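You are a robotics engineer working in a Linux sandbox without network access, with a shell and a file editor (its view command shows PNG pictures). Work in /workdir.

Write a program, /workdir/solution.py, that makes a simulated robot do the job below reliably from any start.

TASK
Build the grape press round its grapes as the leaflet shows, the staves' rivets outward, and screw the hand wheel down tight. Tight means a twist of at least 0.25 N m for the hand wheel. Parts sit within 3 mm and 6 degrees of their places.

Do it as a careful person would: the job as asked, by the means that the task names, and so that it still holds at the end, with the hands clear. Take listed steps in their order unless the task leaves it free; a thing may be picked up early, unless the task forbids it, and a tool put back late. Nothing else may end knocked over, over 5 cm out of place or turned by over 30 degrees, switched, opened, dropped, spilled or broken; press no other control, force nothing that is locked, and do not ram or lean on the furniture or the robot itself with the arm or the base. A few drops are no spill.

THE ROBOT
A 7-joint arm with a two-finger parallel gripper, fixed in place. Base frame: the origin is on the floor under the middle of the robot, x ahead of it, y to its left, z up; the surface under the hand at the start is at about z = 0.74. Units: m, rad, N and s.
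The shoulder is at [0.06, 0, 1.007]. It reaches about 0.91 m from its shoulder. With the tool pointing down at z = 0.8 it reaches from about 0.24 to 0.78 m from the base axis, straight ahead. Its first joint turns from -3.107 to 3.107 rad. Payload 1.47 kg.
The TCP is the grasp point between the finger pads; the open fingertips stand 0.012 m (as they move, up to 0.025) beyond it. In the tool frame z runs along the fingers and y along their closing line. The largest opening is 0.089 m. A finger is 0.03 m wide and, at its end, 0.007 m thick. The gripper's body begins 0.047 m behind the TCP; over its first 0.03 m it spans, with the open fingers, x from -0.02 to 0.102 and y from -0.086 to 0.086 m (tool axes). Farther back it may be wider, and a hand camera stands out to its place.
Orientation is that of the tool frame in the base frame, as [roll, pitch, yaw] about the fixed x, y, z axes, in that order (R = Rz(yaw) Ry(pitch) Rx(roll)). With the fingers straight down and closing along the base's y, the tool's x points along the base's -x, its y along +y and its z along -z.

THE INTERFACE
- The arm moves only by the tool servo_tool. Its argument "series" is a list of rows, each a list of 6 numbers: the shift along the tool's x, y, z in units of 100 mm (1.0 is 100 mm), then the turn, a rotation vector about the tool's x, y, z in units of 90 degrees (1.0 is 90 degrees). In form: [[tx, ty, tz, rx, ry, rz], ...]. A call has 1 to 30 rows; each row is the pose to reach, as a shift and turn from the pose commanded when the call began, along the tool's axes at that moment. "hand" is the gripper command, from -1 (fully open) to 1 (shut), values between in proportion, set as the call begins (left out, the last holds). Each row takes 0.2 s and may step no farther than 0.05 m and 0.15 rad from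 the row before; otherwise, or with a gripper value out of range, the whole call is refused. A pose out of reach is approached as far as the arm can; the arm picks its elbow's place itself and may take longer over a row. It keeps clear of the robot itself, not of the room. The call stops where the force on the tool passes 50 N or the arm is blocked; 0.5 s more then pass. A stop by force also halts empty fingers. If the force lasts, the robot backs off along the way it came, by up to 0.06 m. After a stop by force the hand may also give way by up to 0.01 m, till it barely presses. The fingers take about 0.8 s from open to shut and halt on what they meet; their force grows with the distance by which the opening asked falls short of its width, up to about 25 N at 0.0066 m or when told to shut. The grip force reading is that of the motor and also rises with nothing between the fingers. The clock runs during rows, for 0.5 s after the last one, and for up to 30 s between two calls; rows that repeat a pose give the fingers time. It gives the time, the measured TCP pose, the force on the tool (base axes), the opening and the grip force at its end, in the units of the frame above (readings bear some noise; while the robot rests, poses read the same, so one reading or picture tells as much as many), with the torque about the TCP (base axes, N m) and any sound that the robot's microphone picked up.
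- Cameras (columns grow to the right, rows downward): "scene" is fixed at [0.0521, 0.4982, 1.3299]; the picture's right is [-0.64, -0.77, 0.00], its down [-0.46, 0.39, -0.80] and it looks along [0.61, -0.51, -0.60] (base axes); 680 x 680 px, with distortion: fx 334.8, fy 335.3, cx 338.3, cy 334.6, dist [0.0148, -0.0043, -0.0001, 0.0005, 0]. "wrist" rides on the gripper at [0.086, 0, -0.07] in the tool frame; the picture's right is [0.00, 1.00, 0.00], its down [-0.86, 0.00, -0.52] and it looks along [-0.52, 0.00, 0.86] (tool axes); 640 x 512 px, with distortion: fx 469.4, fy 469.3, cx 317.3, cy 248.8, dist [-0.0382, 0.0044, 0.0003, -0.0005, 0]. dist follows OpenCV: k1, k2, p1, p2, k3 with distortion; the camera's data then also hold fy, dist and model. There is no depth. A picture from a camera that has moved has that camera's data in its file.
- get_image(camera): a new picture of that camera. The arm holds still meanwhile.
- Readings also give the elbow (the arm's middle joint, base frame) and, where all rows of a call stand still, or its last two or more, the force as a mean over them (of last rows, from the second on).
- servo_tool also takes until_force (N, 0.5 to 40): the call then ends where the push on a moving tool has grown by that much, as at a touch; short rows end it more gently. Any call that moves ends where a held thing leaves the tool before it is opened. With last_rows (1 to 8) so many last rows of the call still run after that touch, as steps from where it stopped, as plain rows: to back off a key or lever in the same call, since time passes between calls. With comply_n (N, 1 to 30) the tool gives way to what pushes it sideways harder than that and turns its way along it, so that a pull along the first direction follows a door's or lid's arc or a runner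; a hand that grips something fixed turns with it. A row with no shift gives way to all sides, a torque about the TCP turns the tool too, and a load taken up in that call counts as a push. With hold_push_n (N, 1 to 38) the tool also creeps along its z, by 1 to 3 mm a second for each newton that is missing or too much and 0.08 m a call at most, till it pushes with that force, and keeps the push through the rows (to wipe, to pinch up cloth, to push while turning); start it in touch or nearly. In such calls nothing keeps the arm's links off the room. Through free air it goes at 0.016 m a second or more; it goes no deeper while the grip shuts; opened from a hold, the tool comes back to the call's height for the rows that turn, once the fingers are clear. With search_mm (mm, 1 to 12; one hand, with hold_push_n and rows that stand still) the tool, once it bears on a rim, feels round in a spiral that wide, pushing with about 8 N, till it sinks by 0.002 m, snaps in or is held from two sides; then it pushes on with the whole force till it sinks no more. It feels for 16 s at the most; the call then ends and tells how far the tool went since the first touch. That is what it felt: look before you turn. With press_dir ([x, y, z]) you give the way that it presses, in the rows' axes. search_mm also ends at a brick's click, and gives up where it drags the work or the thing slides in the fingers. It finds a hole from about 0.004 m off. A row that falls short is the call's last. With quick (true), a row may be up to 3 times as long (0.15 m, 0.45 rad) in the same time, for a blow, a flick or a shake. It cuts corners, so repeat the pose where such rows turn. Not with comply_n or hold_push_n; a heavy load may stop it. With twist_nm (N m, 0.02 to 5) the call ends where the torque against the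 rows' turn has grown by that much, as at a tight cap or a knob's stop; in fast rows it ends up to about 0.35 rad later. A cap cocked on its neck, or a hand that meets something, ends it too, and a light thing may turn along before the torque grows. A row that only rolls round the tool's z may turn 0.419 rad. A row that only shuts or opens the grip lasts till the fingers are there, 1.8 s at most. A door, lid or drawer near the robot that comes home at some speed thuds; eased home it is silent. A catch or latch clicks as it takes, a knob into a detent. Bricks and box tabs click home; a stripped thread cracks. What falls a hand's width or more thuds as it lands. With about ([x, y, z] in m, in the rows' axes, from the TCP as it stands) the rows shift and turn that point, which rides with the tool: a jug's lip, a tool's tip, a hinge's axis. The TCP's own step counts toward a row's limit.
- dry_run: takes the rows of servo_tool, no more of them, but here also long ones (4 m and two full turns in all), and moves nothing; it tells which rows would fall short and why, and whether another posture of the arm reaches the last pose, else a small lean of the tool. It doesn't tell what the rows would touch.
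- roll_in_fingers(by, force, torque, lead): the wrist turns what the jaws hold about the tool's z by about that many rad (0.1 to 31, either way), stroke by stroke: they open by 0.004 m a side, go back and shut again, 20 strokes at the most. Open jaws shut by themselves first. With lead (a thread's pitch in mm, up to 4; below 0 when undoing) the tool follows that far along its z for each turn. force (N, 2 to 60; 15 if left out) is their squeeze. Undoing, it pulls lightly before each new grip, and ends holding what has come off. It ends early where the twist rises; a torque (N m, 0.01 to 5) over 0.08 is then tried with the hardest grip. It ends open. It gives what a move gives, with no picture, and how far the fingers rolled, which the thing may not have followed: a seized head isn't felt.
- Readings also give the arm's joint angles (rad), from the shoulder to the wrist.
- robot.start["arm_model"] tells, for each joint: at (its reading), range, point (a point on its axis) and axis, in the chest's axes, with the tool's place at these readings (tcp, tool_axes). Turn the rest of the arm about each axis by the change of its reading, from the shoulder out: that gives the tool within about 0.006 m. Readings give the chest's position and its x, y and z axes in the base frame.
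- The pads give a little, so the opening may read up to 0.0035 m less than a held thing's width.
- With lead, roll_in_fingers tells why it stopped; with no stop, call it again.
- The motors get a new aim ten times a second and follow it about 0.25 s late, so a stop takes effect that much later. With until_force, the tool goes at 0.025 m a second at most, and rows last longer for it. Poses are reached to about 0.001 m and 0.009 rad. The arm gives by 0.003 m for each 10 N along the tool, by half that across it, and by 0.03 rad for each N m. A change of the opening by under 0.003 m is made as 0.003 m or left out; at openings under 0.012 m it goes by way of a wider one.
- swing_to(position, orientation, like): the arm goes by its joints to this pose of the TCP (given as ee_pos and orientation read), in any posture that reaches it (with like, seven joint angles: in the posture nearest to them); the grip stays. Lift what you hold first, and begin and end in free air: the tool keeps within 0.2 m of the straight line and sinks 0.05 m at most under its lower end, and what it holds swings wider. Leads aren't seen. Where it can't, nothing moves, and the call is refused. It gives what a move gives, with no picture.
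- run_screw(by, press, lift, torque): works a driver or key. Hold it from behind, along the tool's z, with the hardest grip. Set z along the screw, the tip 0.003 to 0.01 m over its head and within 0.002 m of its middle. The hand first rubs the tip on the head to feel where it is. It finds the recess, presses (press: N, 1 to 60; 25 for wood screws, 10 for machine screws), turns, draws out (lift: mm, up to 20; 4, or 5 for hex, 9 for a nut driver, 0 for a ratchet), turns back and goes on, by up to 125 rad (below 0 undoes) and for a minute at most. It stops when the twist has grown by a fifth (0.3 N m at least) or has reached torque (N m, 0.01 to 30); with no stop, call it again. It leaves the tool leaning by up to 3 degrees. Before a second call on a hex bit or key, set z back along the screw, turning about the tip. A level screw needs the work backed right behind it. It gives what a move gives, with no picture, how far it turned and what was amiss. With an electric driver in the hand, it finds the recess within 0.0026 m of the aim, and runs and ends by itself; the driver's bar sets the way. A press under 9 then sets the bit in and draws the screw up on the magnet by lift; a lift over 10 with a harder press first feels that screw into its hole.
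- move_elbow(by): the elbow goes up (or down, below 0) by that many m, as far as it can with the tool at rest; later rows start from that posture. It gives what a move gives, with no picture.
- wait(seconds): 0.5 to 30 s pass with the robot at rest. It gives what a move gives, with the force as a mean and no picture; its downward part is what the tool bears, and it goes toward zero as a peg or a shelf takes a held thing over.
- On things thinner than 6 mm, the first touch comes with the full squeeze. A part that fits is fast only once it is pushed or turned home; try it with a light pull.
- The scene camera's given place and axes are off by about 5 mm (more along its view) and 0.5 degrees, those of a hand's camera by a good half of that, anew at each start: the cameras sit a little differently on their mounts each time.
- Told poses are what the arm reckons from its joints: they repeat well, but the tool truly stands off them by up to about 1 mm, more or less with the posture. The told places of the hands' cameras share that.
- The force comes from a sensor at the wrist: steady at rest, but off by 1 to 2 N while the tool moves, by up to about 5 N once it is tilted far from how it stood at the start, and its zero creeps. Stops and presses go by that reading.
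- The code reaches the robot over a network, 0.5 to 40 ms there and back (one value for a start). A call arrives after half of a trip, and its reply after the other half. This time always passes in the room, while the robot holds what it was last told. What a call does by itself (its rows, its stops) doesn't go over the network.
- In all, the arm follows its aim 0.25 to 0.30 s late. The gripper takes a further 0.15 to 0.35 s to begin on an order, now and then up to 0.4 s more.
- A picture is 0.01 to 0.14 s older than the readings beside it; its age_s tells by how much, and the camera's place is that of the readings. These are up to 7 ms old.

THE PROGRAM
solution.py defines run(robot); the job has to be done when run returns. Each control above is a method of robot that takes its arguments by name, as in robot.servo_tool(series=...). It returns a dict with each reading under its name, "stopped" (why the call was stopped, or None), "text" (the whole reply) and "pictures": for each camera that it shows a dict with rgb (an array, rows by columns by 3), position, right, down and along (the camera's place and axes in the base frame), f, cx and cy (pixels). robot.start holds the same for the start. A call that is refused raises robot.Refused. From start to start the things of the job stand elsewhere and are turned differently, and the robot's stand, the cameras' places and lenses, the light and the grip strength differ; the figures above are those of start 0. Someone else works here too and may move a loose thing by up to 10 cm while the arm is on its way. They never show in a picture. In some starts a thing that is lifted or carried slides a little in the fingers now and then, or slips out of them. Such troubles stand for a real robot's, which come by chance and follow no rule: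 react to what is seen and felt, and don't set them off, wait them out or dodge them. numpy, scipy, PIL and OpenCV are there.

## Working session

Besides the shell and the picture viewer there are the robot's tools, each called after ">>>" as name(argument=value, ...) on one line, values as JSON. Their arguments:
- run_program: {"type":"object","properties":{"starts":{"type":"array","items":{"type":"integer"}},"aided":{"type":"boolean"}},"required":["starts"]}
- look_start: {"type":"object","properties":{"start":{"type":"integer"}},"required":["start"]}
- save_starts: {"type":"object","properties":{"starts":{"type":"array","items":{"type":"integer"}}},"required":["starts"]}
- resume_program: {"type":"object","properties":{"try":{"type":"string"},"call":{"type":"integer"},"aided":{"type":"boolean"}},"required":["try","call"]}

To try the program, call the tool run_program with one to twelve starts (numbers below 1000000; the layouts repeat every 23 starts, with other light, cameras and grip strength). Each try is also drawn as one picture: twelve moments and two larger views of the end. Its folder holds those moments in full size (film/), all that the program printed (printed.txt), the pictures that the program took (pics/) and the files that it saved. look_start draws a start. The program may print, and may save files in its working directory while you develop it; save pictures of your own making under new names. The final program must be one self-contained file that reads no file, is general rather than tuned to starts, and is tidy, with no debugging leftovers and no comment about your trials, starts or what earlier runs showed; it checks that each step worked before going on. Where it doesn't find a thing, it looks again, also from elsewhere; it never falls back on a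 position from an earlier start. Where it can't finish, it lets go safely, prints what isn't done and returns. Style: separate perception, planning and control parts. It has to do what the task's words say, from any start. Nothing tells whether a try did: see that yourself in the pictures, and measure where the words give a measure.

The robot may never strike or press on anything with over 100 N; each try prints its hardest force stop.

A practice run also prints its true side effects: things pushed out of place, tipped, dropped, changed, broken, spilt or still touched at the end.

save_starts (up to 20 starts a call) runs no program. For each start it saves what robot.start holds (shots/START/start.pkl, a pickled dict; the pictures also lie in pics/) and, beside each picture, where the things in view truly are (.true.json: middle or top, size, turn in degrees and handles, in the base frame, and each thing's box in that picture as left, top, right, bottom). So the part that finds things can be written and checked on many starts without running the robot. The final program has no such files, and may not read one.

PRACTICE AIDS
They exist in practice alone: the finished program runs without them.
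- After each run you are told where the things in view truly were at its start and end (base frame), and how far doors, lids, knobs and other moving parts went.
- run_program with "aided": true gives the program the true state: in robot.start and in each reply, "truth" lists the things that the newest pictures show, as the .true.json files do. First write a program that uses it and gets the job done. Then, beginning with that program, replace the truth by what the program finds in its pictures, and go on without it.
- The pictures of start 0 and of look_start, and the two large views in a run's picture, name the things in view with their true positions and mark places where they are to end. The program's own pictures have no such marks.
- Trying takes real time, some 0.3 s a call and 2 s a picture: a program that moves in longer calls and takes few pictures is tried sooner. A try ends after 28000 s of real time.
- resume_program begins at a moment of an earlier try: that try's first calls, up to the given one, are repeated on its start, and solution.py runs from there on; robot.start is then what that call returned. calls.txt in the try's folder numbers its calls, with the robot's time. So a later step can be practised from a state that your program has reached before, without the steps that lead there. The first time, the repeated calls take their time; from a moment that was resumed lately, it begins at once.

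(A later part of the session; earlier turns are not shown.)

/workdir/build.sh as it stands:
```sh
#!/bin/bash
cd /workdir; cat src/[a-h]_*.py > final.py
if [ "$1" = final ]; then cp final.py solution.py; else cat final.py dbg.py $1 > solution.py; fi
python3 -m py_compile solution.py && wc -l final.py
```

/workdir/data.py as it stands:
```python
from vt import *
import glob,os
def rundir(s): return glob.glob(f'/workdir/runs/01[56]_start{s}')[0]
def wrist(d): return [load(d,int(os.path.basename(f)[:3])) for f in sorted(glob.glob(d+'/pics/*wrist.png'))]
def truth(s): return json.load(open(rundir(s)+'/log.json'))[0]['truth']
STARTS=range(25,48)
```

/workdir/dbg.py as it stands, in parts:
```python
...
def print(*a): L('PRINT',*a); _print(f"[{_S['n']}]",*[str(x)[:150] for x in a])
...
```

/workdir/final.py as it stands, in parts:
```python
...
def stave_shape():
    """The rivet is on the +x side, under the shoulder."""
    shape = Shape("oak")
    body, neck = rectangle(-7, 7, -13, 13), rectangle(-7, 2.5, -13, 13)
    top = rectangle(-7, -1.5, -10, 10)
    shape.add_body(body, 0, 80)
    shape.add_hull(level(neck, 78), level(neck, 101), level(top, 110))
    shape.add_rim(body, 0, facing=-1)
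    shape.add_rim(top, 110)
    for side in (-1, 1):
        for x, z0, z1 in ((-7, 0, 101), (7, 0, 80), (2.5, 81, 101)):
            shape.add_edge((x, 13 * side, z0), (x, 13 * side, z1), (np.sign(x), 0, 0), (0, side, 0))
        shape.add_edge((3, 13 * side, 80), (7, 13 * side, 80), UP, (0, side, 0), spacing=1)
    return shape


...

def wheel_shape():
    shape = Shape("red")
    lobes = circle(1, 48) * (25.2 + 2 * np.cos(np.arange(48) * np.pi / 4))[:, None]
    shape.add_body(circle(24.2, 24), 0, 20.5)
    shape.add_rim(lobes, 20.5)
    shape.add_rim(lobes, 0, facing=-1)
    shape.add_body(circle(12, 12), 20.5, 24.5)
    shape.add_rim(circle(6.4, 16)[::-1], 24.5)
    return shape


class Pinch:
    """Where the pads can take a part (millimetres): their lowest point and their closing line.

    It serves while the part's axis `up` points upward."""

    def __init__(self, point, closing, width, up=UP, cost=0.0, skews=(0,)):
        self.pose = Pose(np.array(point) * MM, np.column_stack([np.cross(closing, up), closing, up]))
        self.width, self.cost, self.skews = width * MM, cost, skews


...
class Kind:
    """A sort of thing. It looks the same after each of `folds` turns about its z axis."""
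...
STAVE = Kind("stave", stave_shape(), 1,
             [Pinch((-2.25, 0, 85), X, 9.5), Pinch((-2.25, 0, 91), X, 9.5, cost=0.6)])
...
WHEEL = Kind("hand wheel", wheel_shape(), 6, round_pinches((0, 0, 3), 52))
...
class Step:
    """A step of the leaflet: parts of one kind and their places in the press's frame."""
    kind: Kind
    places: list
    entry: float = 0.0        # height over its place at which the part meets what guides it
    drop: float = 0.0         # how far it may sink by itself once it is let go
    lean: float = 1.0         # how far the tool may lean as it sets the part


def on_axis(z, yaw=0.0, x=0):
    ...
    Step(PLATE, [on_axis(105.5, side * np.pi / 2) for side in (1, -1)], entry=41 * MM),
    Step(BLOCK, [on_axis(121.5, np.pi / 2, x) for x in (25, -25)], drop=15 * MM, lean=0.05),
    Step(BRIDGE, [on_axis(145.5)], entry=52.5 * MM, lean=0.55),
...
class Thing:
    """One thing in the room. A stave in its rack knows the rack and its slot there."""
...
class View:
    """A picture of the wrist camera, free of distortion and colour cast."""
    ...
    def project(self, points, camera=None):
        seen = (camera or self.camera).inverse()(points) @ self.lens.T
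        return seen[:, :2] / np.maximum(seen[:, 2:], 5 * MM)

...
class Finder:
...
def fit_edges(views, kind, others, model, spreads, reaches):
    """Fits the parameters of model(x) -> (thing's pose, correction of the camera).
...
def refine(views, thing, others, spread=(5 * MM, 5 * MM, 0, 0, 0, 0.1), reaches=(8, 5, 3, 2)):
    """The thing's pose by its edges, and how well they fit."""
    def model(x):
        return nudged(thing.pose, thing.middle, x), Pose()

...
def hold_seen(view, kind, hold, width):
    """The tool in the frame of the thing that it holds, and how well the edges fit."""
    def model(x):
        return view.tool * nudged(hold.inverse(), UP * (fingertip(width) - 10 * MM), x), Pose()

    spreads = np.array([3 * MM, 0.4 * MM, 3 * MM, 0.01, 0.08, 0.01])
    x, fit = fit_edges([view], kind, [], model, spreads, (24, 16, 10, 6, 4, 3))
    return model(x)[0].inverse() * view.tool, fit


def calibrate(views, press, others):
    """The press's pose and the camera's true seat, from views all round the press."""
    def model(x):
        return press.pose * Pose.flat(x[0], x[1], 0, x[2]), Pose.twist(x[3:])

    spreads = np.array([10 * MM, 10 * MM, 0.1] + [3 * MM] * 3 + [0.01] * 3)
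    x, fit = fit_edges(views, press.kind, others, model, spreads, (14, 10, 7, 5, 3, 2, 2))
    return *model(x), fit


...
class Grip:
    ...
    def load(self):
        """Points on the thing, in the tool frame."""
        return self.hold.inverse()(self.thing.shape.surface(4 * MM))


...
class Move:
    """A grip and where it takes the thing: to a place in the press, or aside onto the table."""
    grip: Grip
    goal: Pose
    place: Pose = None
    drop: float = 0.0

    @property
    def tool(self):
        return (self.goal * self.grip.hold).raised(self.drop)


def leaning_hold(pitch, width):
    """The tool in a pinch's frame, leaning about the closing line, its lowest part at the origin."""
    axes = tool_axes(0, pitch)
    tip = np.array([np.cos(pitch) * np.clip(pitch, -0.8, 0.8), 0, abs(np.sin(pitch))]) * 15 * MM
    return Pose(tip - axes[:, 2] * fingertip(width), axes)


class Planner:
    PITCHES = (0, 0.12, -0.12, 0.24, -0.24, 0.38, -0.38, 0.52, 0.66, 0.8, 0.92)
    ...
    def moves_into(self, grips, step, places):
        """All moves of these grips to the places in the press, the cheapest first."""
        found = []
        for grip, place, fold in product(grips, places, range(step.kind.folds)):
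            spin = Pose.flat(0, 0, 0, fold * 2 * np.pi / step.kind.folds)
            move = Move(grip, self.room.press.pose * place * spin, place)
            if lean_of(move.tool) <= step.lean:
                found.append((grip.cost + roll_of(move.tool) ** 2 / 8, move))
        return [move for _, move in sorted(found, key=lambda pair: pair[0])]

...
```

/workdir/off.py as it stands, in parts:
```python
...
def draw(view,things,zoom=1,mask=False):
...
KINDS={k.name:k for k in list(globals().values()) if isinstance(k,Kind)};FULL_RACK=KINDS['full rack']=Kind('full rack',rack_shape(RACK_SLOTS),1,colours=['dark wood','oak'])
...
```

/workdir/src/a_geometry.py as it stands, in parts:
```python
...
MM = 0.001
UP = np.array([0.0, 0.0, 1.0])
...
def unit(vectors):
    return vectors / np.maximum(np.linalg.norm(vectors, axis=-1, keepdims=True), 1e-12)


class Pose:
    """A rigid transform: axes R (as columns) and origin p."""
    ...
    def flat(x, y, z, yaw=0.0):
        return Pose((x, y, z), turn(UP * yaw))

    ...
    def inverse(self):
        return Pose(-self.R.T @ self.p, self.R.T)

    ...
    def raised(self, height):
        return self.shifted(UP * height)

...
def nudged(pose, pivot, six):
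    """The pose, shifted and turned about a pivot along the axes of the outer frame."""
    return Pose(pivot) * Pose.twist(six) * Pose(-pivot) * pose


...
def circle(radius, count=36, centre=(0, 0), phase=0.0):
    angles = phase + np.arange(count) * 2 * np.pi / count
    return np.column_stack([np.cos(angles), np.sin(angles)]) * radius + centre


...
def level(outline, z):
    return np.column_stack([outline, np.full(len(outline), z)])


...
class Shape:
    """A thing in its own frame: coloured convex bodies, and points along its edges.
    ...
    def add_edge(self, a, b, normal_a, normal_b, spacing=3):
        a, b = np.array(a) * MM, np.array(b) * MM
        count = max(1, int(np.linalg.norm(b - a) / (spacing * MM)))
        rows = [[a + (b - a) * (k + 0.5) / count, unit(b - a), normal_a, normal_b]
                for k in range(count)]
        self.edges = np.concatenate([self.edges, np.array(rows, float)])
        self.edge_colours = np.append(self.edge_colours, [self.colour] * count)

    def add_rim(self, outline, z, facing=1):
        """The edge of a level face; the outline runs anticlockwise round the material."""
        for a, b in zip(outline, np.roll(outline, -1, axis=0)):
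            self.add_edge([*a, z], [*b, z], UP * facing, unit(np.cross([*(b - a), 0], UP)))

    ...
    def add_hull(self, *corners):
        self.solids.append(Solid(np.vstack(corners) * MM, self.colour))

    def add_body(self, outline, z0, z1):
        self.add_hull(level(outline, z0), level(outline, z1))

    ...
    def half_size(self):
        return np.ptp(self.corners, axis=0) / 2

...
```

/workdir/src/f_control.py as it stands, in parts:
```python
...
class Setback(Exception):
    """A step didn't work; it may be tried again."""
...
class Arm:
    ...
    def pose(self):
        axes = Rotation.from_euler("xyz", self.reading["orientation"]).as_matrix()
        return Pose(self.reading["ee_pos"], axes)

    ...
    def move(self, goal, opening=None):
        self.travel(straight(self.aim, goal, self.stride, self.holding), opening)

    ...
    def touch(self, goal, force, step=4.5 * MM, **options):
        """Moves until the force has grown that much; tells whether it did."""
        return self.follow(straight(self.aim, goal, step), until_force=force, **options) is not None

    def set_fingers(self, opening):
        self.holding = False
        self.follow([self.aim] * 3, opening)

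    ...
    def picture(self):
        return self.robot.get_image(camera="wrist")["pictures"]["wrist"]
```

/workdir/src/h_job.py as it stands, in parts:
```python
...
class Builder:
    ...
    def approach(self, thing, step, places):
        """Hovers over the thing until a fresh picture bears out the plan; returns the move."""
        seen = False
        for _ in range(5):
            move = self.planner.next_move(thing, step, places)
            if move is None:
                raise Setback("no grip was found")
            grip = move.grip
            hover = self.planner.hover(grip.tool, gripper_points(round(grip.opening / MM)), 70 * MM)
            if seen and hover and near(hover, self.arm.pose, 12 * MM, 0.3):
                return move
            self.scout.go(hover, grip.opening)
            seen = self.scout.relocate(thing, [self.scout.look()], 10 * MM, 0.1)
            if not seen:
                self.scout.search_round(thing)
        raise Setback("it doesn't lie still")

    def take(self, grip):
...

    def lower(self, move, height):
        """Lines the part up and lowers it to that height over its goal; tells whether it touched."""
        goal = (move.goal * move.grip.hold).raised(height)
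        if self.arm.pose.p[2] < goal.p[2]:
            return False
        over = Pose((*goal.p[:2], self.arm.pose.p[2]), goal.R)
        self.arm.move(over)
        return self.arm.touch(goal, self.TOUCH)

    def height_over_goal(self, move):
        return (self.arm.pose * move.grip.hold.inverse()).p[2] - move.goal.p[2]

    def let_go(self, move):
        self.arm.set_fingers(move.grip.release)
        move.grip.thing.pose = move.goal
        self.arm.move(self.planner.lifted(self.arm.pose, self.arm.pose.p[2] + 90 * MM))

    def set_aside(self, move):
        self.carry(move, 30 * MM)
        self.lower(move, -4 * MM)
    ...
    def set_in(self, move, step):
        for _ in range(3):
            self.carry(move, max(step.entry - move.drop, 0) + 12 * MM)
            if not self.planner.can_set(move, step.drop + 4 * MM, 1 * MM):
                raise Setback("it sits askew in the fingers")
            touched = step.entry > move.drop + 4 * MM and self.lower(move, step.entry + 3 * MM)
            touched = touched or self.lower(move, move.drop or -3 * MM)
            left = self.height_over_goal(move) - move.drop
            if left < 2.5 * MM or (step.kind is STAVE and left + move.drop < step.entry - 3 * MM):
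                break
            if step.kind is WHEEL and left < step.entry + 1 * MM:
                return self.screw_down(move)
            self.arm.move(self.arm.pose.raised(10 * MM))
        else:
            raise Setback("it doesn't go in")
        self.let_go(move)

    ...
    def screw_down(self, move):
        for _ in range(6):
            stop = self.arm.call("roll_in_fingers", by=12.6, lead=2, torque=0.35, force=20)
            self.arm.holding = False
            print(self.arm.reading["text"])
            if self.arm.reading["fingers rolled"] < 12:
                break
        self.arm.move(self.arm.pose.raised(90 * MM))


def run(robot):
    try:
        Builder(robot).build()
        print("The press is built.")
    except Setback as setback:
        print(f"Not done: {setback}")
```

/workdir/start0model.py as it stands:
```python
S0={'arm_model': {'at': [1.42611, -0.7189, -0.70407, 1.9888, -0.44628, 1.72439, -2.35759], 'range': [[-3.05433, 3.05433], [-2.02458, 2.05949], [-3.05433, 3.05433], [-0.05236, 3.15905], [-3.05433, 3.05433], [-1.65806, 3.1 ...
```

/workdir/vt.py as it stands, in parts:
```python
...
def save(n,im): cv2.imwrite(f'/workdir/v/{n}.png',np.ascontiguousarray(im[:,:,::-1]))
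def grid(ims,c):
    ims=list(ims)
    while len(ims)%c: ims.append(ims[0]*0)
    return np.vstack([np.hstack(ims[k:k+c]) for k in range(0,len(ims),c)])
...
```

```bash
cd /workdir && for s in 49 50 51; do awk '/next_move hand wheel/{f=1} f' runs/018_start$s/log.txt | grep -v '^\(time\|ee_pos\|orientation\|force\|elbow\|chest\|joint\|grasp\|grip\|mean\)' | cut -c1-330 | tail -n 24 | sed 's/servo_tool/s/' | tail -n $([ $s = 49 ] && echo 24 || echo 9); done; grep -h 'hold_seen' runs/018_*/log.txt | cut -d' ' -f4- | sed 's/at pads//; s/ r\[.*//; s/0.0s//' | awk '{print}' | cut -c1-100 | awk 'NR%1==0' | sed 's/origin d\[[^]]*\]r\[[^]]*\]//' | paste - - | column -t -s$'\t'
```

```text
[384 t688] PRINT time: 688.0
ft_torque: [-0.15, -0.05, 0.0]
fingers rolled: 12.601
strokes: 6
[385 t743]   roll_in_fingers 0 {'by': 12.6, 'lead': 2, 'torque': 0.35, 'force': 20} (499.4,-50.5,210.2,-19.3,t1.8) w74.8 F [-0.3, 0.9, 0.7] [-0.14, -0.05, 0.0] J3 -0.1 
[385 t743] PRINT time: 743.1
ft_torque: [-0.14, -0.05, 0.0]
fingers rolled: 12.601
strokes: 6
[386 t797]   roll_in_fingers 0 {'by': 12.6, 'lead': 2, 'torque': 0.35, 'force': 20} (499.6,-49.8,208.0,-21.3,t1.8) w64.0 F [-0.2, 1.1, 0.7] [-0.17, -0.03, 0.0] J3 -0.1 
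[386 t797] PRINT time: 797.3
ft_torque: [-0.17, -0.03, 0.0]
fingers rolled: 12.601
strokes: 6
[387 t810]   roll_in_fingers 0 {'by': 12.6, 'lead': 2, 'torque': 0.35, 'force': 20} (499.2,-50.3,208.4,-38.7,t0.7) w75.6 F [-0.2, 1.1, 0.7] [-0.17, -0.03, 0.0] J3 -0.0 the twist at the wrist rose to the torque asked for
[387 t810] PRINT time: 810.3
ft_torque: [-0.17, -0.03, 0.0]
fingers rolled: 0.175
strokes: 2
stopped: the twist at the wrist rose to the torque asked for
[388 t812]   s 3 {} (498.9,-50.4,298.3,-38.7,t0.8) w75.6 F [-0.3, 1.0, 0.6] [-0.15, -0.04, 0.01] J3 -0.0 
[389 t812]   picture
[389 t812] refine hand wheel (717.5,271.9,-0.0,-2.3,t0.0) fit 0.00 d[0.0, 0.0, 0.0]r[0.0, 0.0, 0.0] 0.0s
[389 t812] PRINT The press is built.
[420 t866] PRINT time: 865.7
ft_torque: [-0.02, 0.06, 0.0]
fingers rolled: 3.019
strokes: 4
stopped: the twist at the wrist rose to the torque asked for
[421 t867]   s 3 {} (499.9,199.8,299.8,27.2,t2.7) w74.8 F [0.3, 0.3, -0.2] [-0.06, 0.05, 0.0] J3 0.2 
[422 t867]   picture
[422 t867] refine hand wheel (444.7,537.8,0.0,0.2,t0.0) fit 0.00 d[0.0, 0.0, 0.0]r[0.0, 0.0, 0.0] 0.0s
[422 t867] PRINT The press is built.
[400 t866] PRINT time: 866.3
ft_torque: [0.05, -0.04, -0.01]
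fingers rolled: 3.246
strokes: 4
stopped: the twist at the wrist rose to the torque asked for
[401 t868]   s 3 {} (599.4,50.1,299.1,56.4,t1.8) w74.8 F [-0.5, -0.5, -0.5] [0.08, -0.06, 0.01] J3 0.1 
[402 t868]   picture
[402 t868] refine hand wheel (467.7,456.8,0.0,25.4,t0.0) fit 0.00 d[0.0, 0.0, 0.0]r[0.0, 0.0, 0.0] 0.0s
[402 t868] PRINT The press is built.bash: column: command not found
```

```bash
cd /workdir && grep -B22 -A16 'closed to' runs/018_start51/log.txt | cut -c1-170 | sed 's/servo_tool/s/; s/ \[[-0-9., ]*\] J3/ J3/; s/the force on the tool changed.*/touch/'
```

```text
[326 t551]   s 5 {'until_force': 15.0} (465.5,-361.2,59.2,-19.1,t0.4) w24.0 F [-0.2, -0.1, -1.0] J3 -0.3 
[327 t554]   s 12 {} (465.9,-361.7,246.7,-19.1,t0.3) w24.0 F [-0.3, -0.2, -1.2] J3 -0.3 
[328 t560]   s 28 {} (624.8,73.8,246.3,90.1,t0.4) w24.0 F [-0.1, -0.1, -1.0] J3 0.2 
[329 t560]   picture
[329 t560] hold_seen dark block fit 0.72 origin d[-1.9, 0.3, 1.4]r[-0.1, -2.0, -0.1] at pads d[-1.1, 0.2, 2.2]r[-0.1, -2.0, -0.1] 0.0s
[330 t562]   s 2 {} (624.8,74.1,247.3,89.7,t2.3) w24.0 F [-0.2, -0.2, -0.9] J3 0.2 
[331 t566]   s 18 {'until_force': 6.0} (625.1,74.3,169.2,89.6,t2.3) w24.0 F [0.0, 0.0, -1.0] J3 0.2 
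[331 t566] height_over_goal 8.3 0.0s
[332 t567]   s 3 {'hand': 0.32} (625.2,74.2,170.4,89.6,t2.3) w30.0 F [-0.1, -0.1, -0.6] J3 0.2 
[333 t568]   s 3 {} (625.1,74.3,261.1,89.7,t2.3) w30.0 F [0.0, 0.0, -0.6] J3 0.2 
[334 t568]   picture
[334 t568] refine dark block (624.7,53.4,120.9,-87.8,t0.3) fit 0.42 d[-0.0, 3.8, -0.6]r[-0.3, -0.2, 2.3] 0.0s
[334 t568] next_move cross block from (839.4,-293.8,0.0,124.1,t0.0) lean 0.66 roll 0.6 open 54 esc [0. 0. 0.] to (622.7,-345.0,0.0,150.0,t0.0) drop 0 ASIDE 0.7s
[335 t576]   s 28 {'hand': -0.22} (810.8,-265.9,261.4,-56.0,t37.9) w54.0 F [-0.1, 0.0, -0.7] J3 -0.4 
[336 t577]   s 5 {} (823.1,-271.9,102.3,-55.7,t37.8) w54.0 F [-0.1, 0.0, -0.5] J3 -0.4 
[337 t577]   picture
[337 t577] near cross block 0.89 d[0.0, 0.0, 0.0]r[0.0, 0.0, 0.0] 0.0s
[337 t577] refine cross block (839.1,-294.0,0.0,124.0,t0.0) fit 0.97 d[-0.2, -0.2, 0.0]r[0.0, -0.0, -0.1] 0.0s
[337 t577] next_move cross block from (839.1,-294.0,0.0,124.0,t0.0) lean 0.66 roll 0.6 open 54 esc [0. 0. 0.] to (622.7,-345.0,0.0,150.0,t0.0) drop 0 ASIDE 0.7s
[338 t579]   s 2 {'hand': -0.22} (824.3,-271.1,57.1,-56.3,t38.0) w54.0 F [-0.3, -0.2, -0.3] J3 -0.4 
[339 t581]   s 6 {'until_force': 6.0} (824.0,-272.2,32.0,-55.9,t37.7) w54.0 F [0.1, 0.0, -0.7] J3 -0.4 
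[340 t583]   s 3 {'hand': 1.0} (823.8,-272.1,31.8,-55.9,t37.7) w0.0 F [0.0, 0.0, -0.7] J3 -0.4 
[340 t583] PRINT cross block: the fingers closed to 0 mm
[341 t584]   s 3 {'hand': 0.82} (823.8,-272.1,31.8,-55.9,t37.7) w7.9 F [0.0, -0.1, -0.7] J3 -0.4 
[342 t586]   s 4 {} (823.6,-272.0,91.2,-55.9,t37.6) w7.9 F [-0.1, 0.0, -1.3] J3 -0.4 
[342 t586] next_move cross block from (839.1,-294.0,0.0,124.0,t0.0) lean 0.66 roll 0.6 open 54 esc [0. 0. 0.] to (622.7,-345.0,0.0,150.0,t0.0) drop 0 ASIDE 0.7s
[343 t588]   s 2 {} (823.9,-272.2,102.9,-55.9,t37.7) w7.9 F [0.1, -0.3, -0.8] J3 -0.4 
[344 t589]   s 2 {'hand': -0.22} (824.7,-271.5,103.0,-55.9,t37.9) w54.4 F [0.0, 0.1, -0.9] J3 -0.4 
[345 t589]   picture
[345 t589] near cross block -0.00 d[1.5, -9.0, 0.0]r[0.0, -0.0, 5.7] 0.0s
[346 t591]   s 6 {} (795.8,-261.0,316.9,-55.9,t37.9) w54.4 F [0.0, -0.1, -0.8] J3 -0.4 
[347 t593]   s 9 {'hand': -1.0} (758.9,-263.9,315.8,-20.8,t40.2) w88.8 F [0.1, 0.2, -0.9] J3 -0.1 
[348 t593]   picture
[348 t593] near cross block 0.86 d[-67.6, 62.4, 0.0]r[-0.0, 0.0, 7.4] 0.0s
[348 t593] near cross block 0.81 d[1.5, -1.5, 0.0]r[0.0, 0.0, 0.0] 0.0s
[348 t593] refine cross block (772.5,-233.8,0.0,129.2,t0.0) fit 0.86 d[-0.5, -0.7, 0.0]r[0.0, 0.0, -2.2] 0.0s
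[348 t593] next_move cross block from (772.5,-233.8,0.0,129.2,t0.0) lean 0.24 roll 0.6 open 54 esc [0. 0. 0.] to (599.7,49.7,145.5,180.0,t0.0) drop 0  0.0s
[349 t596]   s 9 {'hand': -0.22} (728.8,-218.5,315.5,-50.7,t13.9) w54.0 F [-0.1, 0.0, -0.9] J3 -0.2 
[350 t598]   s 6 {} (769.9,-232.1,101.2,-50.7,t13.5) w54.0 F [0.0, 0.1, -0.6] J3 -0.2 
```

```bash
cd /workdir && for s in 49 50 51; do echo $s; grep -h 'hold_seen' runs/018_start$s/log.txt | sed 's/.*hold_seen //; s/origin.*at pads//; s/0.0s//; s/, /,/g' | paste - - ; grep -h height_over runs/018_start$s/log.txt | awk '{printf "%s ",$4}'; echo; done
```

```text
49
stave fit 0.83  d[0.6,-0.2,-0.2]r[0.0,-1.1,-0.1] 	stave fit 0.85  d[1.0,0.4,-0.7]r[-0.0,-0.7,0.2] 
stave fit 0.87  d[-0.4,0.2,-0.0]r[-0.0,-0.6,0.1] 	stave fit 0.67  d[0.4,-0.0,2.5]r[-0.1,-0.4,0.0] 
stave fit 0.89  d[0.2,0.1,-0.8]r[-0.1,-0.3,0.1] 	stave fit 0.46  d[1.6,0.6,-1.9]r[-0.3,-0.6,0.2] 
stave fit 0.55  d[-0.6,-0.7,-0.1]r[0.3,0.8,-0.2] 	stave fit 0.73  d[0.2,-0.1,-0.1]r[0.1,-0.7,-0.1] 
stave fit 0.83  d[0.2,-0.0,0.2]r[-0.1,-0.7,-0.0] 	stave fit 0.42  d[0.3,0.3,-1.7]r[-0.1,1.8,0.1] 
stave fit 0.71  d[0.7,-0.7,0.1]r[0.3,-1.8,-0.3] 	stave fit 0.65  d[-2.5,-0.4,-0.6]r[0.2,0.3,-0.2] 
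hoop fit 0.47  d[-0.3,0.3,0.8]r[0.4,-0.3,-0.1] 	half plate fit 0.76  d[-0.2,-0.4,-0.2]r[0.1,-0.3,0.2] 
half plate fit 0.81  d[-0.0,1.0,-0.2]r[-0.7,-0.2,-0.3] 	dark block fit 0.69  d[-1.3,-0.7,1.6]r[0.2,-0.8,0.1] 
dark block fit 0.77  d[-1.3,-1.0,1.4]r[0.2,-0.2,-0.1] 	cross block fit 0.78  d[0.3,0.2,-0.5]r[-0.0,-0.3,-0.1] 
washer fit 0.53  d[0.6,0.2,-0.7]r[0.0,-0.7,0.0] 	hand wheel fit 0.26  d[-1.0,0.1,-0.4]r[0.0,-6.9,-0.0] 
0.1 0.6 18.6 -2.6 19.4 -0.2 0.3 -0.2 -0.1 0.2 0.2 0.4 28.5 0.7 0.8 9.2 9.0 1.0 0.8 9.9 
50
stave fit 0.87  d[0.0,-0.0,0.9]r[0.0,-1.2,-0.0] 	stave fit 0.81  d[-1.4,-0.0,-1.2]r[-0.1,0.6,-0.0] 
stave fit 0.61  d[-0.0,-0.2,0.4]r[0.2,-0.2,-0.1] 	stave fit 0.86  d[-1.4,-0.2,-1.7]r[-0.1,-0.1,-0.1] 
stave fit 0.90  d[0.2,0.2,0.2]r[-0.2,0.0,0.1] 	stave fit 0.89  d[0.1,0.1,-0.1]r[-0.2,-0.2,0.0] 
stave fit 0.51  d[-1.5,-0.3,-1.1]r[0.2,0.7,-0.1] 	stave fit 0.88  d[-0.5,0.5,-1.9]r[-0.1,-0.2,0.2] 
stave fit 0.87  d[-0.3,-0.3,-1.3]r[0.0,-0.2,-0.2] 	stave fit 0.88  d[0.1,-0.2,-0.8]r[0.2,-0.4,-0.1] 
stave fit 0.61  d[-1.1,0.1,0.2]r[0.0,-0.1,0.0] 	stave fit 0.76  d[-1.1,0.0,-0.7]r[0.0,0.4,0.0] 
stave fit 0.70  d[-0.3,-0.4,-1.6]r[0.4,0.0,-0.2] 	stave fit 0.65  d[-1.1,0.1,-1.0]r[-0.0,-0.2,0.0] 
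hoop fit 0.50  d[-0.5,-0.1,0.4]r[-0.4,0.3,0.1] 	half plate fit 0.74  d[-0.3,-0.0,-1.2]r[0.1,-0.3,-0.2] 
half plate fit 0.83  d[0.3,-0.3,-0.2]r[0.2,-0.5,-0.1] 	dark block fit 0.80  d[-1.3,-0.8,0.7]r[0.2,-0.7,0.2] 
dark block fit 0.75  d[-1.4,-0.3,1.2]r[0.0,-1.5,0.4] 	cross block fit 0.71  d[-0.5,-0.3,-0.4]r[-0.0,-0.2,-0.3] 
washer fit 0.69  d[0.5,-0.2,-0.5]r[0.0,-0.9,-0.0] 	hand wheel fit 0.57  d[-0.3,-0.2,-0.5]r[0.1,-1.6,-0.1] 
hand wheel fit 0.61  d[-1.6,0.0,-1.2]r[-0.0,-1.9,-0.1] 	
-1.0 19.5 -0.2 20.0 20.9 1.5 1.1 2.0 1.3 1.1 -0.4 1.0 1.6 1.0 28.9 1.2 0.9 9.2 8.8 0.7 0.8 15.7 
51
stave fit 0.78  d[1.3,0.5,0.1]r[-0.3,-1.3,0.2] 	stave fit 0.90  d[-0.7,0.4,-1.4]r[-0.1,0.2,0.2] 
stave fit 0.69  d[-1.0,-0.2,-0.1]r[-0.0,0.1,-0.1] 	stave fit 0.81  d[-0.2,0.1,-0.1]r[0.0,-0.4,0.0] 
stave fit 0.57  d[-1.6,-0.5,0.6]r[0.2,0.5,-0.2] 	stave fit 0.87  d[-0.4,0.7,-1.0]r[-0.3,-0.6,0.3] 
stave fit 0.89  d[-0.5,-0.4,-0.4]r[0.2,-0.3,-0.1] 	stave fit 0.59  d[0.2,0.0,-0.8]r[-0.2,-0.7,0.0] 
stave fit 0.77  d[-1.0,0.2,0.2]r[0.2,0.5,0.1] 	stave fit 0.90  d[-0.2,-0.3,-0.7]r[0.0,-0.3,-0.1] 
stave fit 0.71  d[-1.8,0.4,-0.3]r[-0.3,0.5,0.1] 	stave fit 0.69  d[0.7,-0.3,0.5]r[0.1,-1.0,-0.0] 
hoop fit 0.51  d[-1.1,-0.1,1.5]r[0.4,-0.6,-0.2] 	half plate fit 0.76  d[0.3,0.4,0.5]r[-0.1,-0.3,0.3] 
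half plate fit 0.63  d[-0.1,0.4,0.4]r[0.0,-0.1,-0.5] 	dark block fit 0.79  d[-1.1,-0.6,2.1]r[0.2,-1.2,-0.1] 
dark block fit 0.72  d[-1.1,0.2,2.2]r[-0.1,-2.0,-0.1] 	cross block fit 0.74  d[-0.7,0.2,0.4]r[0.0,-0.2,-0.1] 
washer fit 0.47  d[0.4,-0.2,0.2]r[0.0,-0.7,0.0] 	hand wheel fit 0.67  d[-1.1,-0.0,-0.8]r[0.1,-1.6,-0.0] 
19.4 1.6 -0.1 0.1 -0.9 1.0 0.7 0.8 -0.4 0.8 -0.6 -0.0 28.7 -0.2 0.2 8.7 8.3 0.0 0.4 12.4 
```

```bash
cd /workdir && grep -h -B1 -A9 'height_over_goal \(18\|19\|20\)' runs/018_start*/log.txt | grep 'touch\|stopped\|height_over\|refine stave' | grep -v "'until_force': 15" | cut -c1-170 | sed 's/servo_tool/s/; s/stopped in.*//' ; cat > inhand.py <<'E'
from off import *
import sys
def views_of(d):
    V=pickle.load(open(d+'/views.pkl','rb'))
    fs=sorted(glob.glob(d+'/pics/*wrist.png'))
    ns=[int(os.path.basename(f).split('_')[0]) for f in fs]
    assert len(ns)>=len(V),(len(ns),len(V))
    ns=ns[-len(V):]
    for v,n in zip(V,ns): v['file']=n
    white=V[-1]['white'];mount=Pose(*V[-1]['mount'])
    def mk(v): return View(load(d,v['file']),white,mount,Pose(*v['tool']),v['opening'])
    return V,mk
if __name__=='__main__':
    d=sys.argv[1];V,mk=views_of(d);ims=[]
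    H=[v for v in V if 'hold' in v]
    for k in map(int,sys.argv[2:]):
        v=H[k];view=mk(v);name,hp,hR,w,rp,rR=v['hold']
        im=draw(view,[Thing(KINDS[name],view.tool*Pose(rp,rR).inverse())],2)
        ims.append(im[240:840,440:840])
    save('a',grid(ims,len(ims)))
E
python3 inhand.py runs/018_start49 3 5 11 19
```

```text
[89 t157]   s 7 {'until_force': 6.0} (466.4,7.4,163.6,29.9,t0.8) w8.8 F [0.0, 0.1, 0.2] [-0.03, 0.03, -0.01] J3 0.0 
[89 t157] height_over_goal 18.6 0.0s
[92 t160] refine stave (464.3,11.4,35.9,120.7,t1.2) fit 0.74 d[-0.4, 1.1, -0.1]r[0.9, 0.8, 0.7] 0.0s
[124 t208]   s 7 {'until_force': 6.0} (466.2,-108.0,164.1,-30.2,t0.3) w8.8 F [0.0, 0.4, 0.2] [-0.05, 0.0, -0.01] J3 -0.0 
[124 t208] height_over_goal 19.4 0.0s
[127 t211] refine stave (464.6,-111.6,36.0,-119.3,t0.8) fit 0.56 d[-0.7, -0.8, -0.0]r[-0.8, 0.1, 0.7] 0.0s
[72 t128]   s 7 {'until_force': 6.0} (500.8,133.6,164.5,0.0,t0.7) w8.9 F [-0.2, 0.2, -0.2] [-0.04, -0.03, 0.0] J3 -0.3 
[72 t128] height_over_goal 19.5 0.0s
[75 t131] refine stave (499.2,130.3,36.1,-89.4,t0.1) fit 0.76 d[-0.1, -1.0, 0.1]r[-0.1, -0.0, 0.6] 0.0s
[108 t182]   s 7 {'until_force': 6.0} (467.4,142.6,164.2,-30.0,t0.1) w8.9 F [-0.1, 0.1, -0.1] [-0.03, -0.02, 0.0] J3 -0.3 
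[108 t182] height_over_goal 20.0 0.0s
[116 t193]   s 7 {'until_force': 6.0} (467.9,142.7,165.3,-30.2,t0.4) w8.9 F [-0.5, 0.2, 0.4] [-0.02, 0.0, 0.0] J3 -0.2 
[116 t193] height_over_goal 20.9 0.0s
[124 t205]   s 7 {'until_force': 6.0} (466.9,142.4,145.8,-30.1,t0.3) w8.9 F [-0.2, 0.0, 0.7] [-0.04, 0.0, 0.0] J3 -0.2 
[54 t106]   s 7 {'until_force': 6.0} (597.4,-17.3,165.8,0.7,t1.9) w8.9 F [-0.3, -0.2, -0.2] [0.02, 0.07, 0.0] J3 -0.5 
[54 t106] height_over_goal 19.4 0.0s
[57 t109] refine stave (599.5,-20.0,36.0,-89.7,t0.1) fit 0.60 d[-0.2, -0.5, 0.0]r[-0.1, 0.0, 0.4] 0.0s
```

View /workdir/v/a.png

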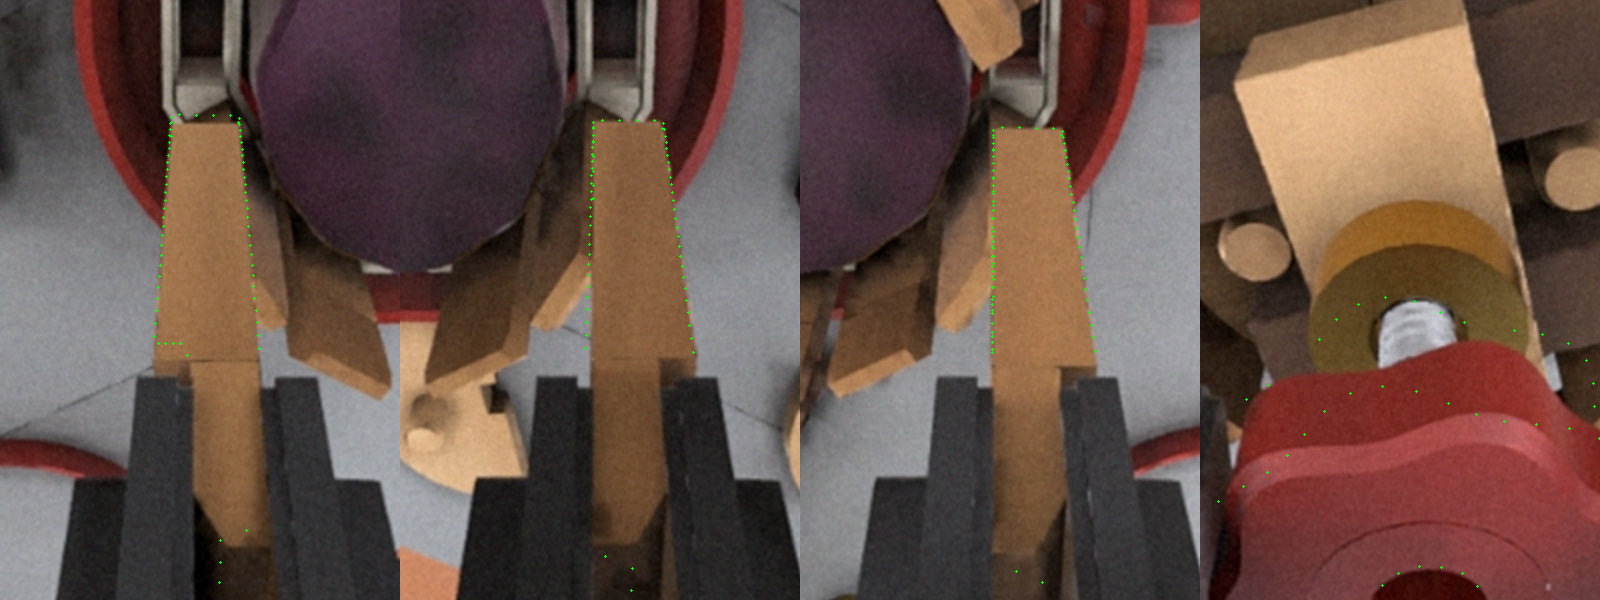

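```bash
cd /workdir && cat > t3.py <<'E'
from inhand import *
ims=[]
for d in ('runs/018_start49','runs/018_start51'):
    V,mk=views_of(d)
    k=[i for i,v in enumerate(V) if 'hold' in v][-1]
    v=V[k];view=mk(v);name,hp,hR,w,rp,rR=v['hold']
    t=Thing(WHEEL,view.tool*Pose(hp,hR).inverse())
    ims.append(cv2.resize(draw(view,[t],2)[500:1024,380:904],(400,400),interpolation=cv2.INTER_AREA))
    view=mk(V[k-1]);P=[Pose(p,R) for n,p,R,b in V[k]['things'] if n=='hand wheel'][0]
    u=(view.project(P(UP*.012)[None])[0]*3).astype(int)
    ims.append(draw(view,[Thing(WHEEL,P)],3)[u[1]-220:u[1]+220,u[0]-220:u[0]+220][20:420,20:420])
save('a',grid(ims,4))
E
python3 t3.py; grep -h 'refine hand wheel\|near hand' runs/018_start*/log.txt | cut -c1-150
```

```text
[40 t77] refine hand wheel (717.3,272.7,-0.0,-1.3,t0.0) fit 0.47 d[-1.1, -2.0, -0.0]r[0.0, -0.0, 1.5] 0.0s
[372 t616] near hand wheel 0.78 d[-1.5, -1.5, 0.0]r[0.0, 0.0, 0.0] 0.0s
[372 t616] refine hand wheel (717.5,271.9,-0.0,-2.3,t0.0) fit 0.47 d[1.7, 0.7, 0.0]r[-0.0, -0.0, -0.9] 0.0s
[389 t812] refine hand wheel (717.5,271.9,-0.0,-2.3,t0.0) fit 0.00 d[0.0, 0.0, 0.0]r[0.0, 0.0, 0.0] 0.0s
[40 t74] refine hand wheel (674.4,413.1,0.0,-6.9,t0.0) fit 0.73 d[-1.7, -1.8, 0.0]r[-0.0, -0.0, -4.0] 0.0s
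[390 t636] near hand wheel 0.75 d[-3.0, -3.0, 0.0]r[0.0, 0.0, 0.0] 0.0s
[390 t636] refine hand wheel (672.8,411.5,0.0,-8.6,t0.0) fit 0.73 d[1.4, 1.4, 0.0]r[-0.0, 0.0, -1.7] 0.0s
[405 t657] near hand wheel 0.79 d[0.0, 0.0, 0.0]r[0.0, 0.0, 0.0] 0.0s
[405 t657] refine hand wheel (444.7,537.8,0.0,0.2,t0.0) fit 0.88 d[0.8, 0.9, 0.0]r[-0.0, 0.0, 0.2] 0.0s
[422 t867] refine hand wheel (444.7,537.8,0.0,0.2,t0.0) fit 0.00 d[0.0, 0.0, 0.0]r[0.0, 0.0, 0.0] 0.0s
[40 t77] refine hand wheel (468.1,457.1,0.0,19.5,t0.0) fit 0.65 d[-0.2, -1.3, 0.0]r[-0.0, -0.0, 16.6] 0.0s
[385 t656] near hand wheel 0.78 d[-1.5, -1.5, 0.0]r[0.0, 0.0, 0.0] 0.0s
[385 t656] refine hand wheel (467.7,456.8,0.0,25.4,t0.0) fit 0.81 d[1.1, 1.2, 0.0]r[-0.0, 0.0, 5.9] 0.0s
[402 t868] refine hand wheel (467.7,456.8,0.0,25.4,t0.0) fit 0.00 d[0.0, 0.0, 0.0]r[0.0, 0.0, 0.0] 0.0s
```

View /workdir/v/a.png

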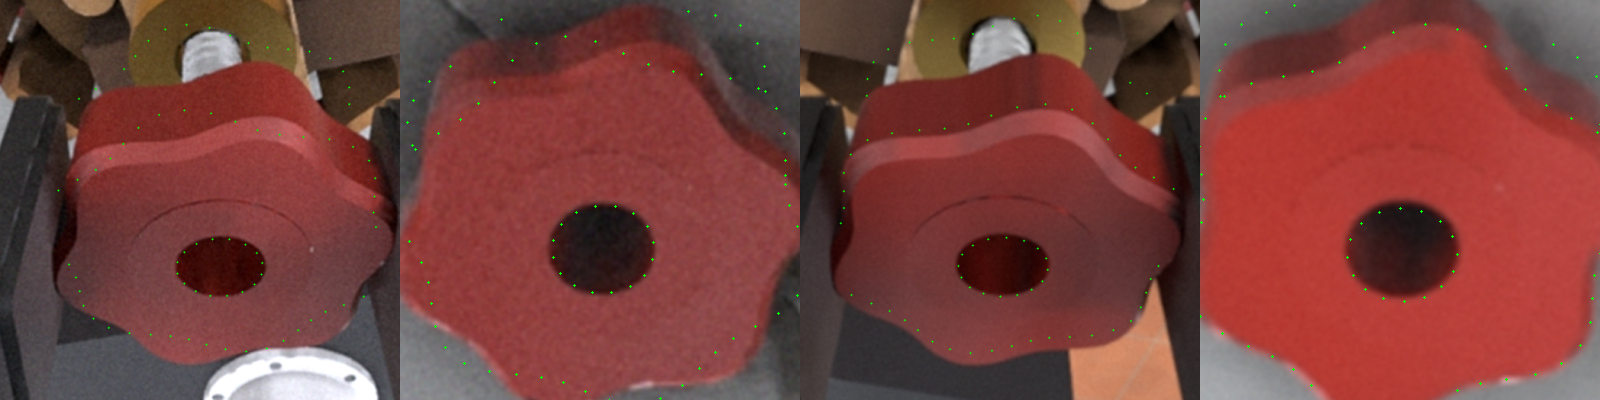

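```bash
cd /workdir
cat > ed.py <<'E'
def sub(f,a,b):
    f=[x for x in __import__('glob').glob(f'/workdir/src/{f}*')+[f]][0]
    s=open(f).read(); assert s.count(a)==1,(f,s.count(a),a); open(f,'w').write(s.replace(a,b))
def cut(f,a,b,new=''):
    f=[x for x in __import__('glob').glob(f'/workdir/src/{f}*')+[f]][0]
    s=open(f).read(); i=s.index(a); j=s.index(b,i) if b else len(s); open(f,'w').write(s[:i]+new+s[j:])
E
cat > t3.py <<'E'
from inhand import *
def wheel(z0=9,z1=20.5,r=25.2,a=2,zt=23,dt=2,zh=24.5,rh=6.4):
    shape = Shape("red")
    lobes = lambda r: circle(1, 48) * (r + a * np.cos(np.arange(48) * np.pi / 4))[:, None]
    shape.add_body(circle(22.5, 24), z0, z1)
    shape.add_rim(lobes(r), z1);shape.add_rim(lobes(r), z0, facing=-1)
    shape.add_rim(lobes(r-dt), zt)
    shape.add_rim(circle(rh, 24)[::-1], zh)
    return Kind('w',shape,6)
data=[]
for d in ('runs/018_start49','runs/018_start50','runs/018_start51'):
    V,mk=views_of(d)
    k=[i for i,v in enumerate(V) if 'hold' in v][-1]
    v=V[k];name,hp,hR,w,rp,rR=v['hold']
    P=[Pose(p,R) for n,p,R,b in V[k]['things'] if n=='hand wheel'][0]
    data.append((mk(v),Pose(*v['tool'])*Pose(hp,hR).inverse(),mk(V[k-1]),P))
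K=wheel()
def best(view,P,K,yaws):
    return max((refine([view],Thing(K,P*Pose.flat(0,0,0,y)),[],(1*MM,1*MM,0,0,0,.1),(10,6,4,3,2)) for y in yaws),key=lambda r:r[1])
data=[(a,best(a,P,K,np.arange(6)*.175)[0],b,best(b,Q,K,np.arange(6)*.175)[0]) for a,P,b,Q in data]
par=dict(z0=9,z1=20.5,r=25.2,a=2,zt=23,dt=2,zh=24.5,rh=6.4)
def sc(par):
    K=wheel(**par);return np.mean([best(v,P,K,[0])[1] for d in data for v,P in (d[:2],d[2:])])
cur=sc(par);print(cur)
for st in (1,.5,.5,.25,.25):
    for k in par:
        for s in (1,-1):
            q=dict(par);q[k]+=s*st*(0.5 if k in('a','r','rh','dt') else 1);c=sc(q)
            if c>cur: par,cur=q,c
    print(par,cur)
K=wheel(**par);ims=[]
for a,P,b,Q in data[:2]:
    ims.append(cv2.resize(draw(a,[Thing(K,best(a,P,K,[0])[0])],2)[500:1024,380:904],(400,400),interpolation=cv2.INTER_AREA))
    u=(b.project(Q(UP*.012)[None])[0]*2).astype(int)
    ims.append(draw(b,[Thing(K,best(b,Q,K,[0])[0])],2)[u[1]-200:u[1]+200,u[0]-200:u[0]+200])
save('a',grid(ims,4))
E
OMP_NUM_THREADS=1 python3 t3.py
```

```text
0.6058702059607282
{'z0': 8, 'z1': 20.5, 'r': 25.7, 'a': 2, 'zt': 23, 'dt': 2, 'zh': 23.5, 'rh': 5.9} 0.6777889131200833
{'z0': 8, 'z1': 20.5, 'r': 25.45, 'a': 2, 'zt': 23, 'dt': 1.75, 'zh': 24.0, 'rh': 6.15} 0.7535398045159932
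{'z0': 8.5, 'z1': 20.5, 'r': 25.45, 'a': 2, 'zt': 23, 'dt': 1.75, 'zh': 24.0, 'rh': 5.9} 0.7754370449886604
{'z0': 8.25, 'z1': 20.5, 'r': 25.45, 'a': 2, 'zt': 23, 'dt': 1.75, 'zh': 24.0, 'rh': 5.9} 0.7762439799676305
{'z0': 8.25, 'z1': 20.5, 'r': 25.45, 'a': 2, 'zt': 23, 'dt': 1.75, 'zh': 24.0, 'rh': 5.9} 0.7762439799676305
```

View /workdir/v/a.png

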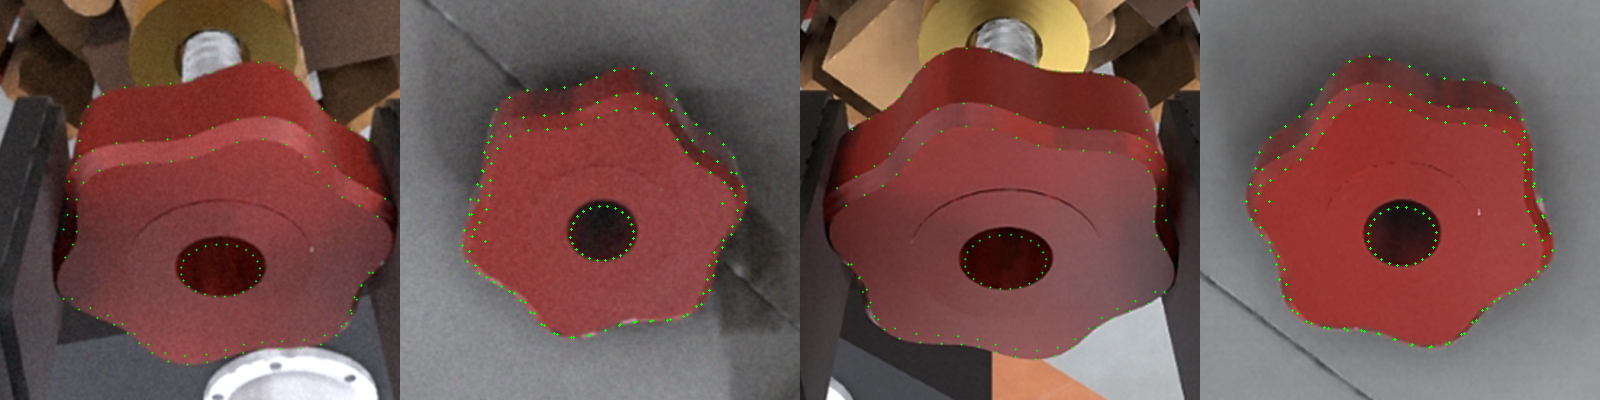

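```bash
cd /workdir && python3 - <<'E'
s=open('t3.py').read()
a=s.index('par=dict');open('t3.py','w').write(s[:a]+'''par={'z0': 8.25, 'z1': 20.5, 'r': 25.45, 'a': 2, 'zt': 23, 'dt': 1.75, 'zh': 24.0, 'rh': 5.9}
def sc(par):
    K=wheel(**par);return np.mean([best(v,P,K,[0])[1] for d in data for v,P in (d[:2],d[2:])])
for rh in (6.2,6.4,6.6): print(rh,[round(sc({**par,'rh':rh,'zh':z}),3) for z in (22.5,23,23.5,24,24.5)])
''')
E
OMP_NUM_THREADS=1 python3 t3.py
```

```text
6.2 [np.float64(0.649), np.float64(0.671), np.float64(0.728), np.float64(0.76), np.float64(0.743)]
6.4 [np.float64(0.68), np.float64(0.684), np.float64(0.725), np.float64(0.741), np.float64(0.708)]
6.6 [np.float64(0.702), np.float64(0.701), np.float64(0.729), np.float64(0.69), np.float64(0.68)]
```

```bash
cd /workdir && python3 - <<'E'
from ed import *
cut('b','def wheel_shape','class Pinch','''def wheel_shape():
    """Six lobes round a hub."""
    shape = Shape("red")
    radii = 25.45 + 2 * np.cos(np.arange(48) * np.pi / 4)[:, None]
    side, top = circle(1, 48) * radii, circle(1, 48) * (radii - 1.75)
    bars = [np.r_[k - 2:k + 3, k + 22:k + 27] for k in (0, 8, 16)]
    for corners in bars + [np.arange(4, 48, 8)]:
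        shape.add_hull(level(side[corners], 8.3), level(side[corners], 20.5), level(top[corners], 23))
    shape.add_body(circle(14, 12), 0, 24)
    shape.add_rim(side, 8.3, facing=-1)
    shape.add_rim(side, 20.5)
    shape.add_rim(top, 23)
    shape.add_rim(circle(6.3, 24)[::-1], 24)
    return shape


''')
sub('b','''    lean: float = 1.0         # how far the tool may lean as it sets the part
''','''    lean: float = 1.0         # how far the tool may lean as it sets the part
    tipped: bool = False      # whether its far end is set down first
''')
sub('b','drop=15 * MM, lean=0.05)','drop=15 * MM, lean=0.25,\n         tipped=True)')
sub('b','''    shape.add_rim(body, 0, facing=-1)
    shape.add_rim(top, 110)
    for side in (-1, 1):
        for x, z0, z1 in ((-7, 0, 101), (7, 0, 80), (2.5, 81, 101)):
            shape.add_edge((x, 13 * side, z0), (x, 13 * side, z1), (np.sign(x), 0, 0), (0, side, 0))
''','''    shape.add_rim(body, 0, facing=-1, spacing=1.5)
    shape.add_rim(top, 110, spacing=1.5)
    for side in (-1, 1):
        for x, z0, z1 in ((-7, 0, 101), (7, 0, 80), (2.5, 81, 101)):
            shape.add_edge((x, 13 * side, z0), (x, 13 * side, z1), (np.sign(x), 0, 0), (0, side, 0),
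                           spacing=5)
''')
sub('a','def add_rim(self, outline, z, facing=1):','def add_rim(self, outline, z, facing=1, spacing=3):')
sub('a','unit(np.cross([*(b - a), 0], UP)))','unit(np.cross([*(b - a), 0], UP)), spacing)')
cut('c','    spreads = np.array([3 * MM, 0.4','def calibrate','''    sliding = np.array([3 * MM, 0.4 * MM, 3 * MM, 0.01, 0.08, 0.01])
    x, fit = fit_edges([view], kind, [], model, sliding, (24, 16, 10, 6, 4, 3))
    if np.all(np.abs(x) < sliding * (1, 9, 1, 9, 0.7, 9)):
        firm = np.array([0.7 * MM, 0.4 * MM, 0.5 * MM, 0.01, 0.015, 0.01])
        x, fit = fit_edges([view], kind, [], model, firm, (10, 6, 4, 3))
    return model(x)[0].inverse() * view.tool, fit


''')
cut('e','    place: Pose = None\n','def leaning_hold','''    place: Pose = None
    tipped: bool = False
    drop: float = 0.0

    @property
    def tool(self):
        """The tool as it lets go: the thing is then `drop` too high where it is held."""
        if not self.tipped:
            return (self.goal * self.grip.hold).raised(self.drop)
        held_at = self.grip.hold.p[0]
        far_end = -np.sign(held_at) * self.grip.thing.shape.half_size[0]
        tip = (0, 0, 0, 0, self.drop / (far_end - held_at), 0)
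        return self.goal * nudged(self.grip.hold, X * far_end, tip)


''')
sub('e','place * spin, place)','place * spin, place, step.tipped)')
cut('h','    def lower(','    def let_go','''    def lower(self, move, height):
        """Lines the part up and lowers it to that height over its goal; tells whether it touched."""
        goal = move.tool.raised(height)
        self.arm.move(Pose((*goal.p[:2], max(self.arm.aim.p[2], goal.p[2])), goal.R))
        return self.arm.touch(goal, self.TOUCH)

    def height_over_goal(self, move):
        return self.arm.pose.p[2] - move.tool.p[2]

''')
cut('h','            touched = step.entry','        else:\n            raise Setback("it doesn','''            entry = step.entry - move.drop
            self.lower(move, 0 if move.drop else -3 * MM)
            left = self.height_over_goal(move)
            if left < 2.5 * MM:
                break
            if step.kind is STAVE and left < entry - 1 * MM:
                self.arm.set_fingers(move.grip.release)
                self.arm.touch(move.tool, self.TOUCH)
                self.height_over_goal(move)
                break
            if step.kind is WHEEL and left < step.entry + 1 * MM:
                return self.screw_down(move)
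            self.arm.move(self.arm.pose.raised(10 * MM))
''')
sub('h','''            print(self.arm.reading["text"])
''','')
sub('h','torque=0.35','torque=0.4')
sub('h','''        self.arm.move(self.arm.pose.raised(90 * MM))


def run''','''        move.grip.thing.pose = move.goal
        self.arm.move(self.arm.pose.raised(90 * MM))


def run''')
E
./build.sh; OMP_NUM_THREADS=1 python3 t_plan.py 26 27 28 2>&1 | cut -c1-150 | grep -i 'block\|wheel'
```

```text
1660 final.py
Still running in the background as job /tmp/bash_jobs.1000/80a47ea8cc31 (pid 3932).
```

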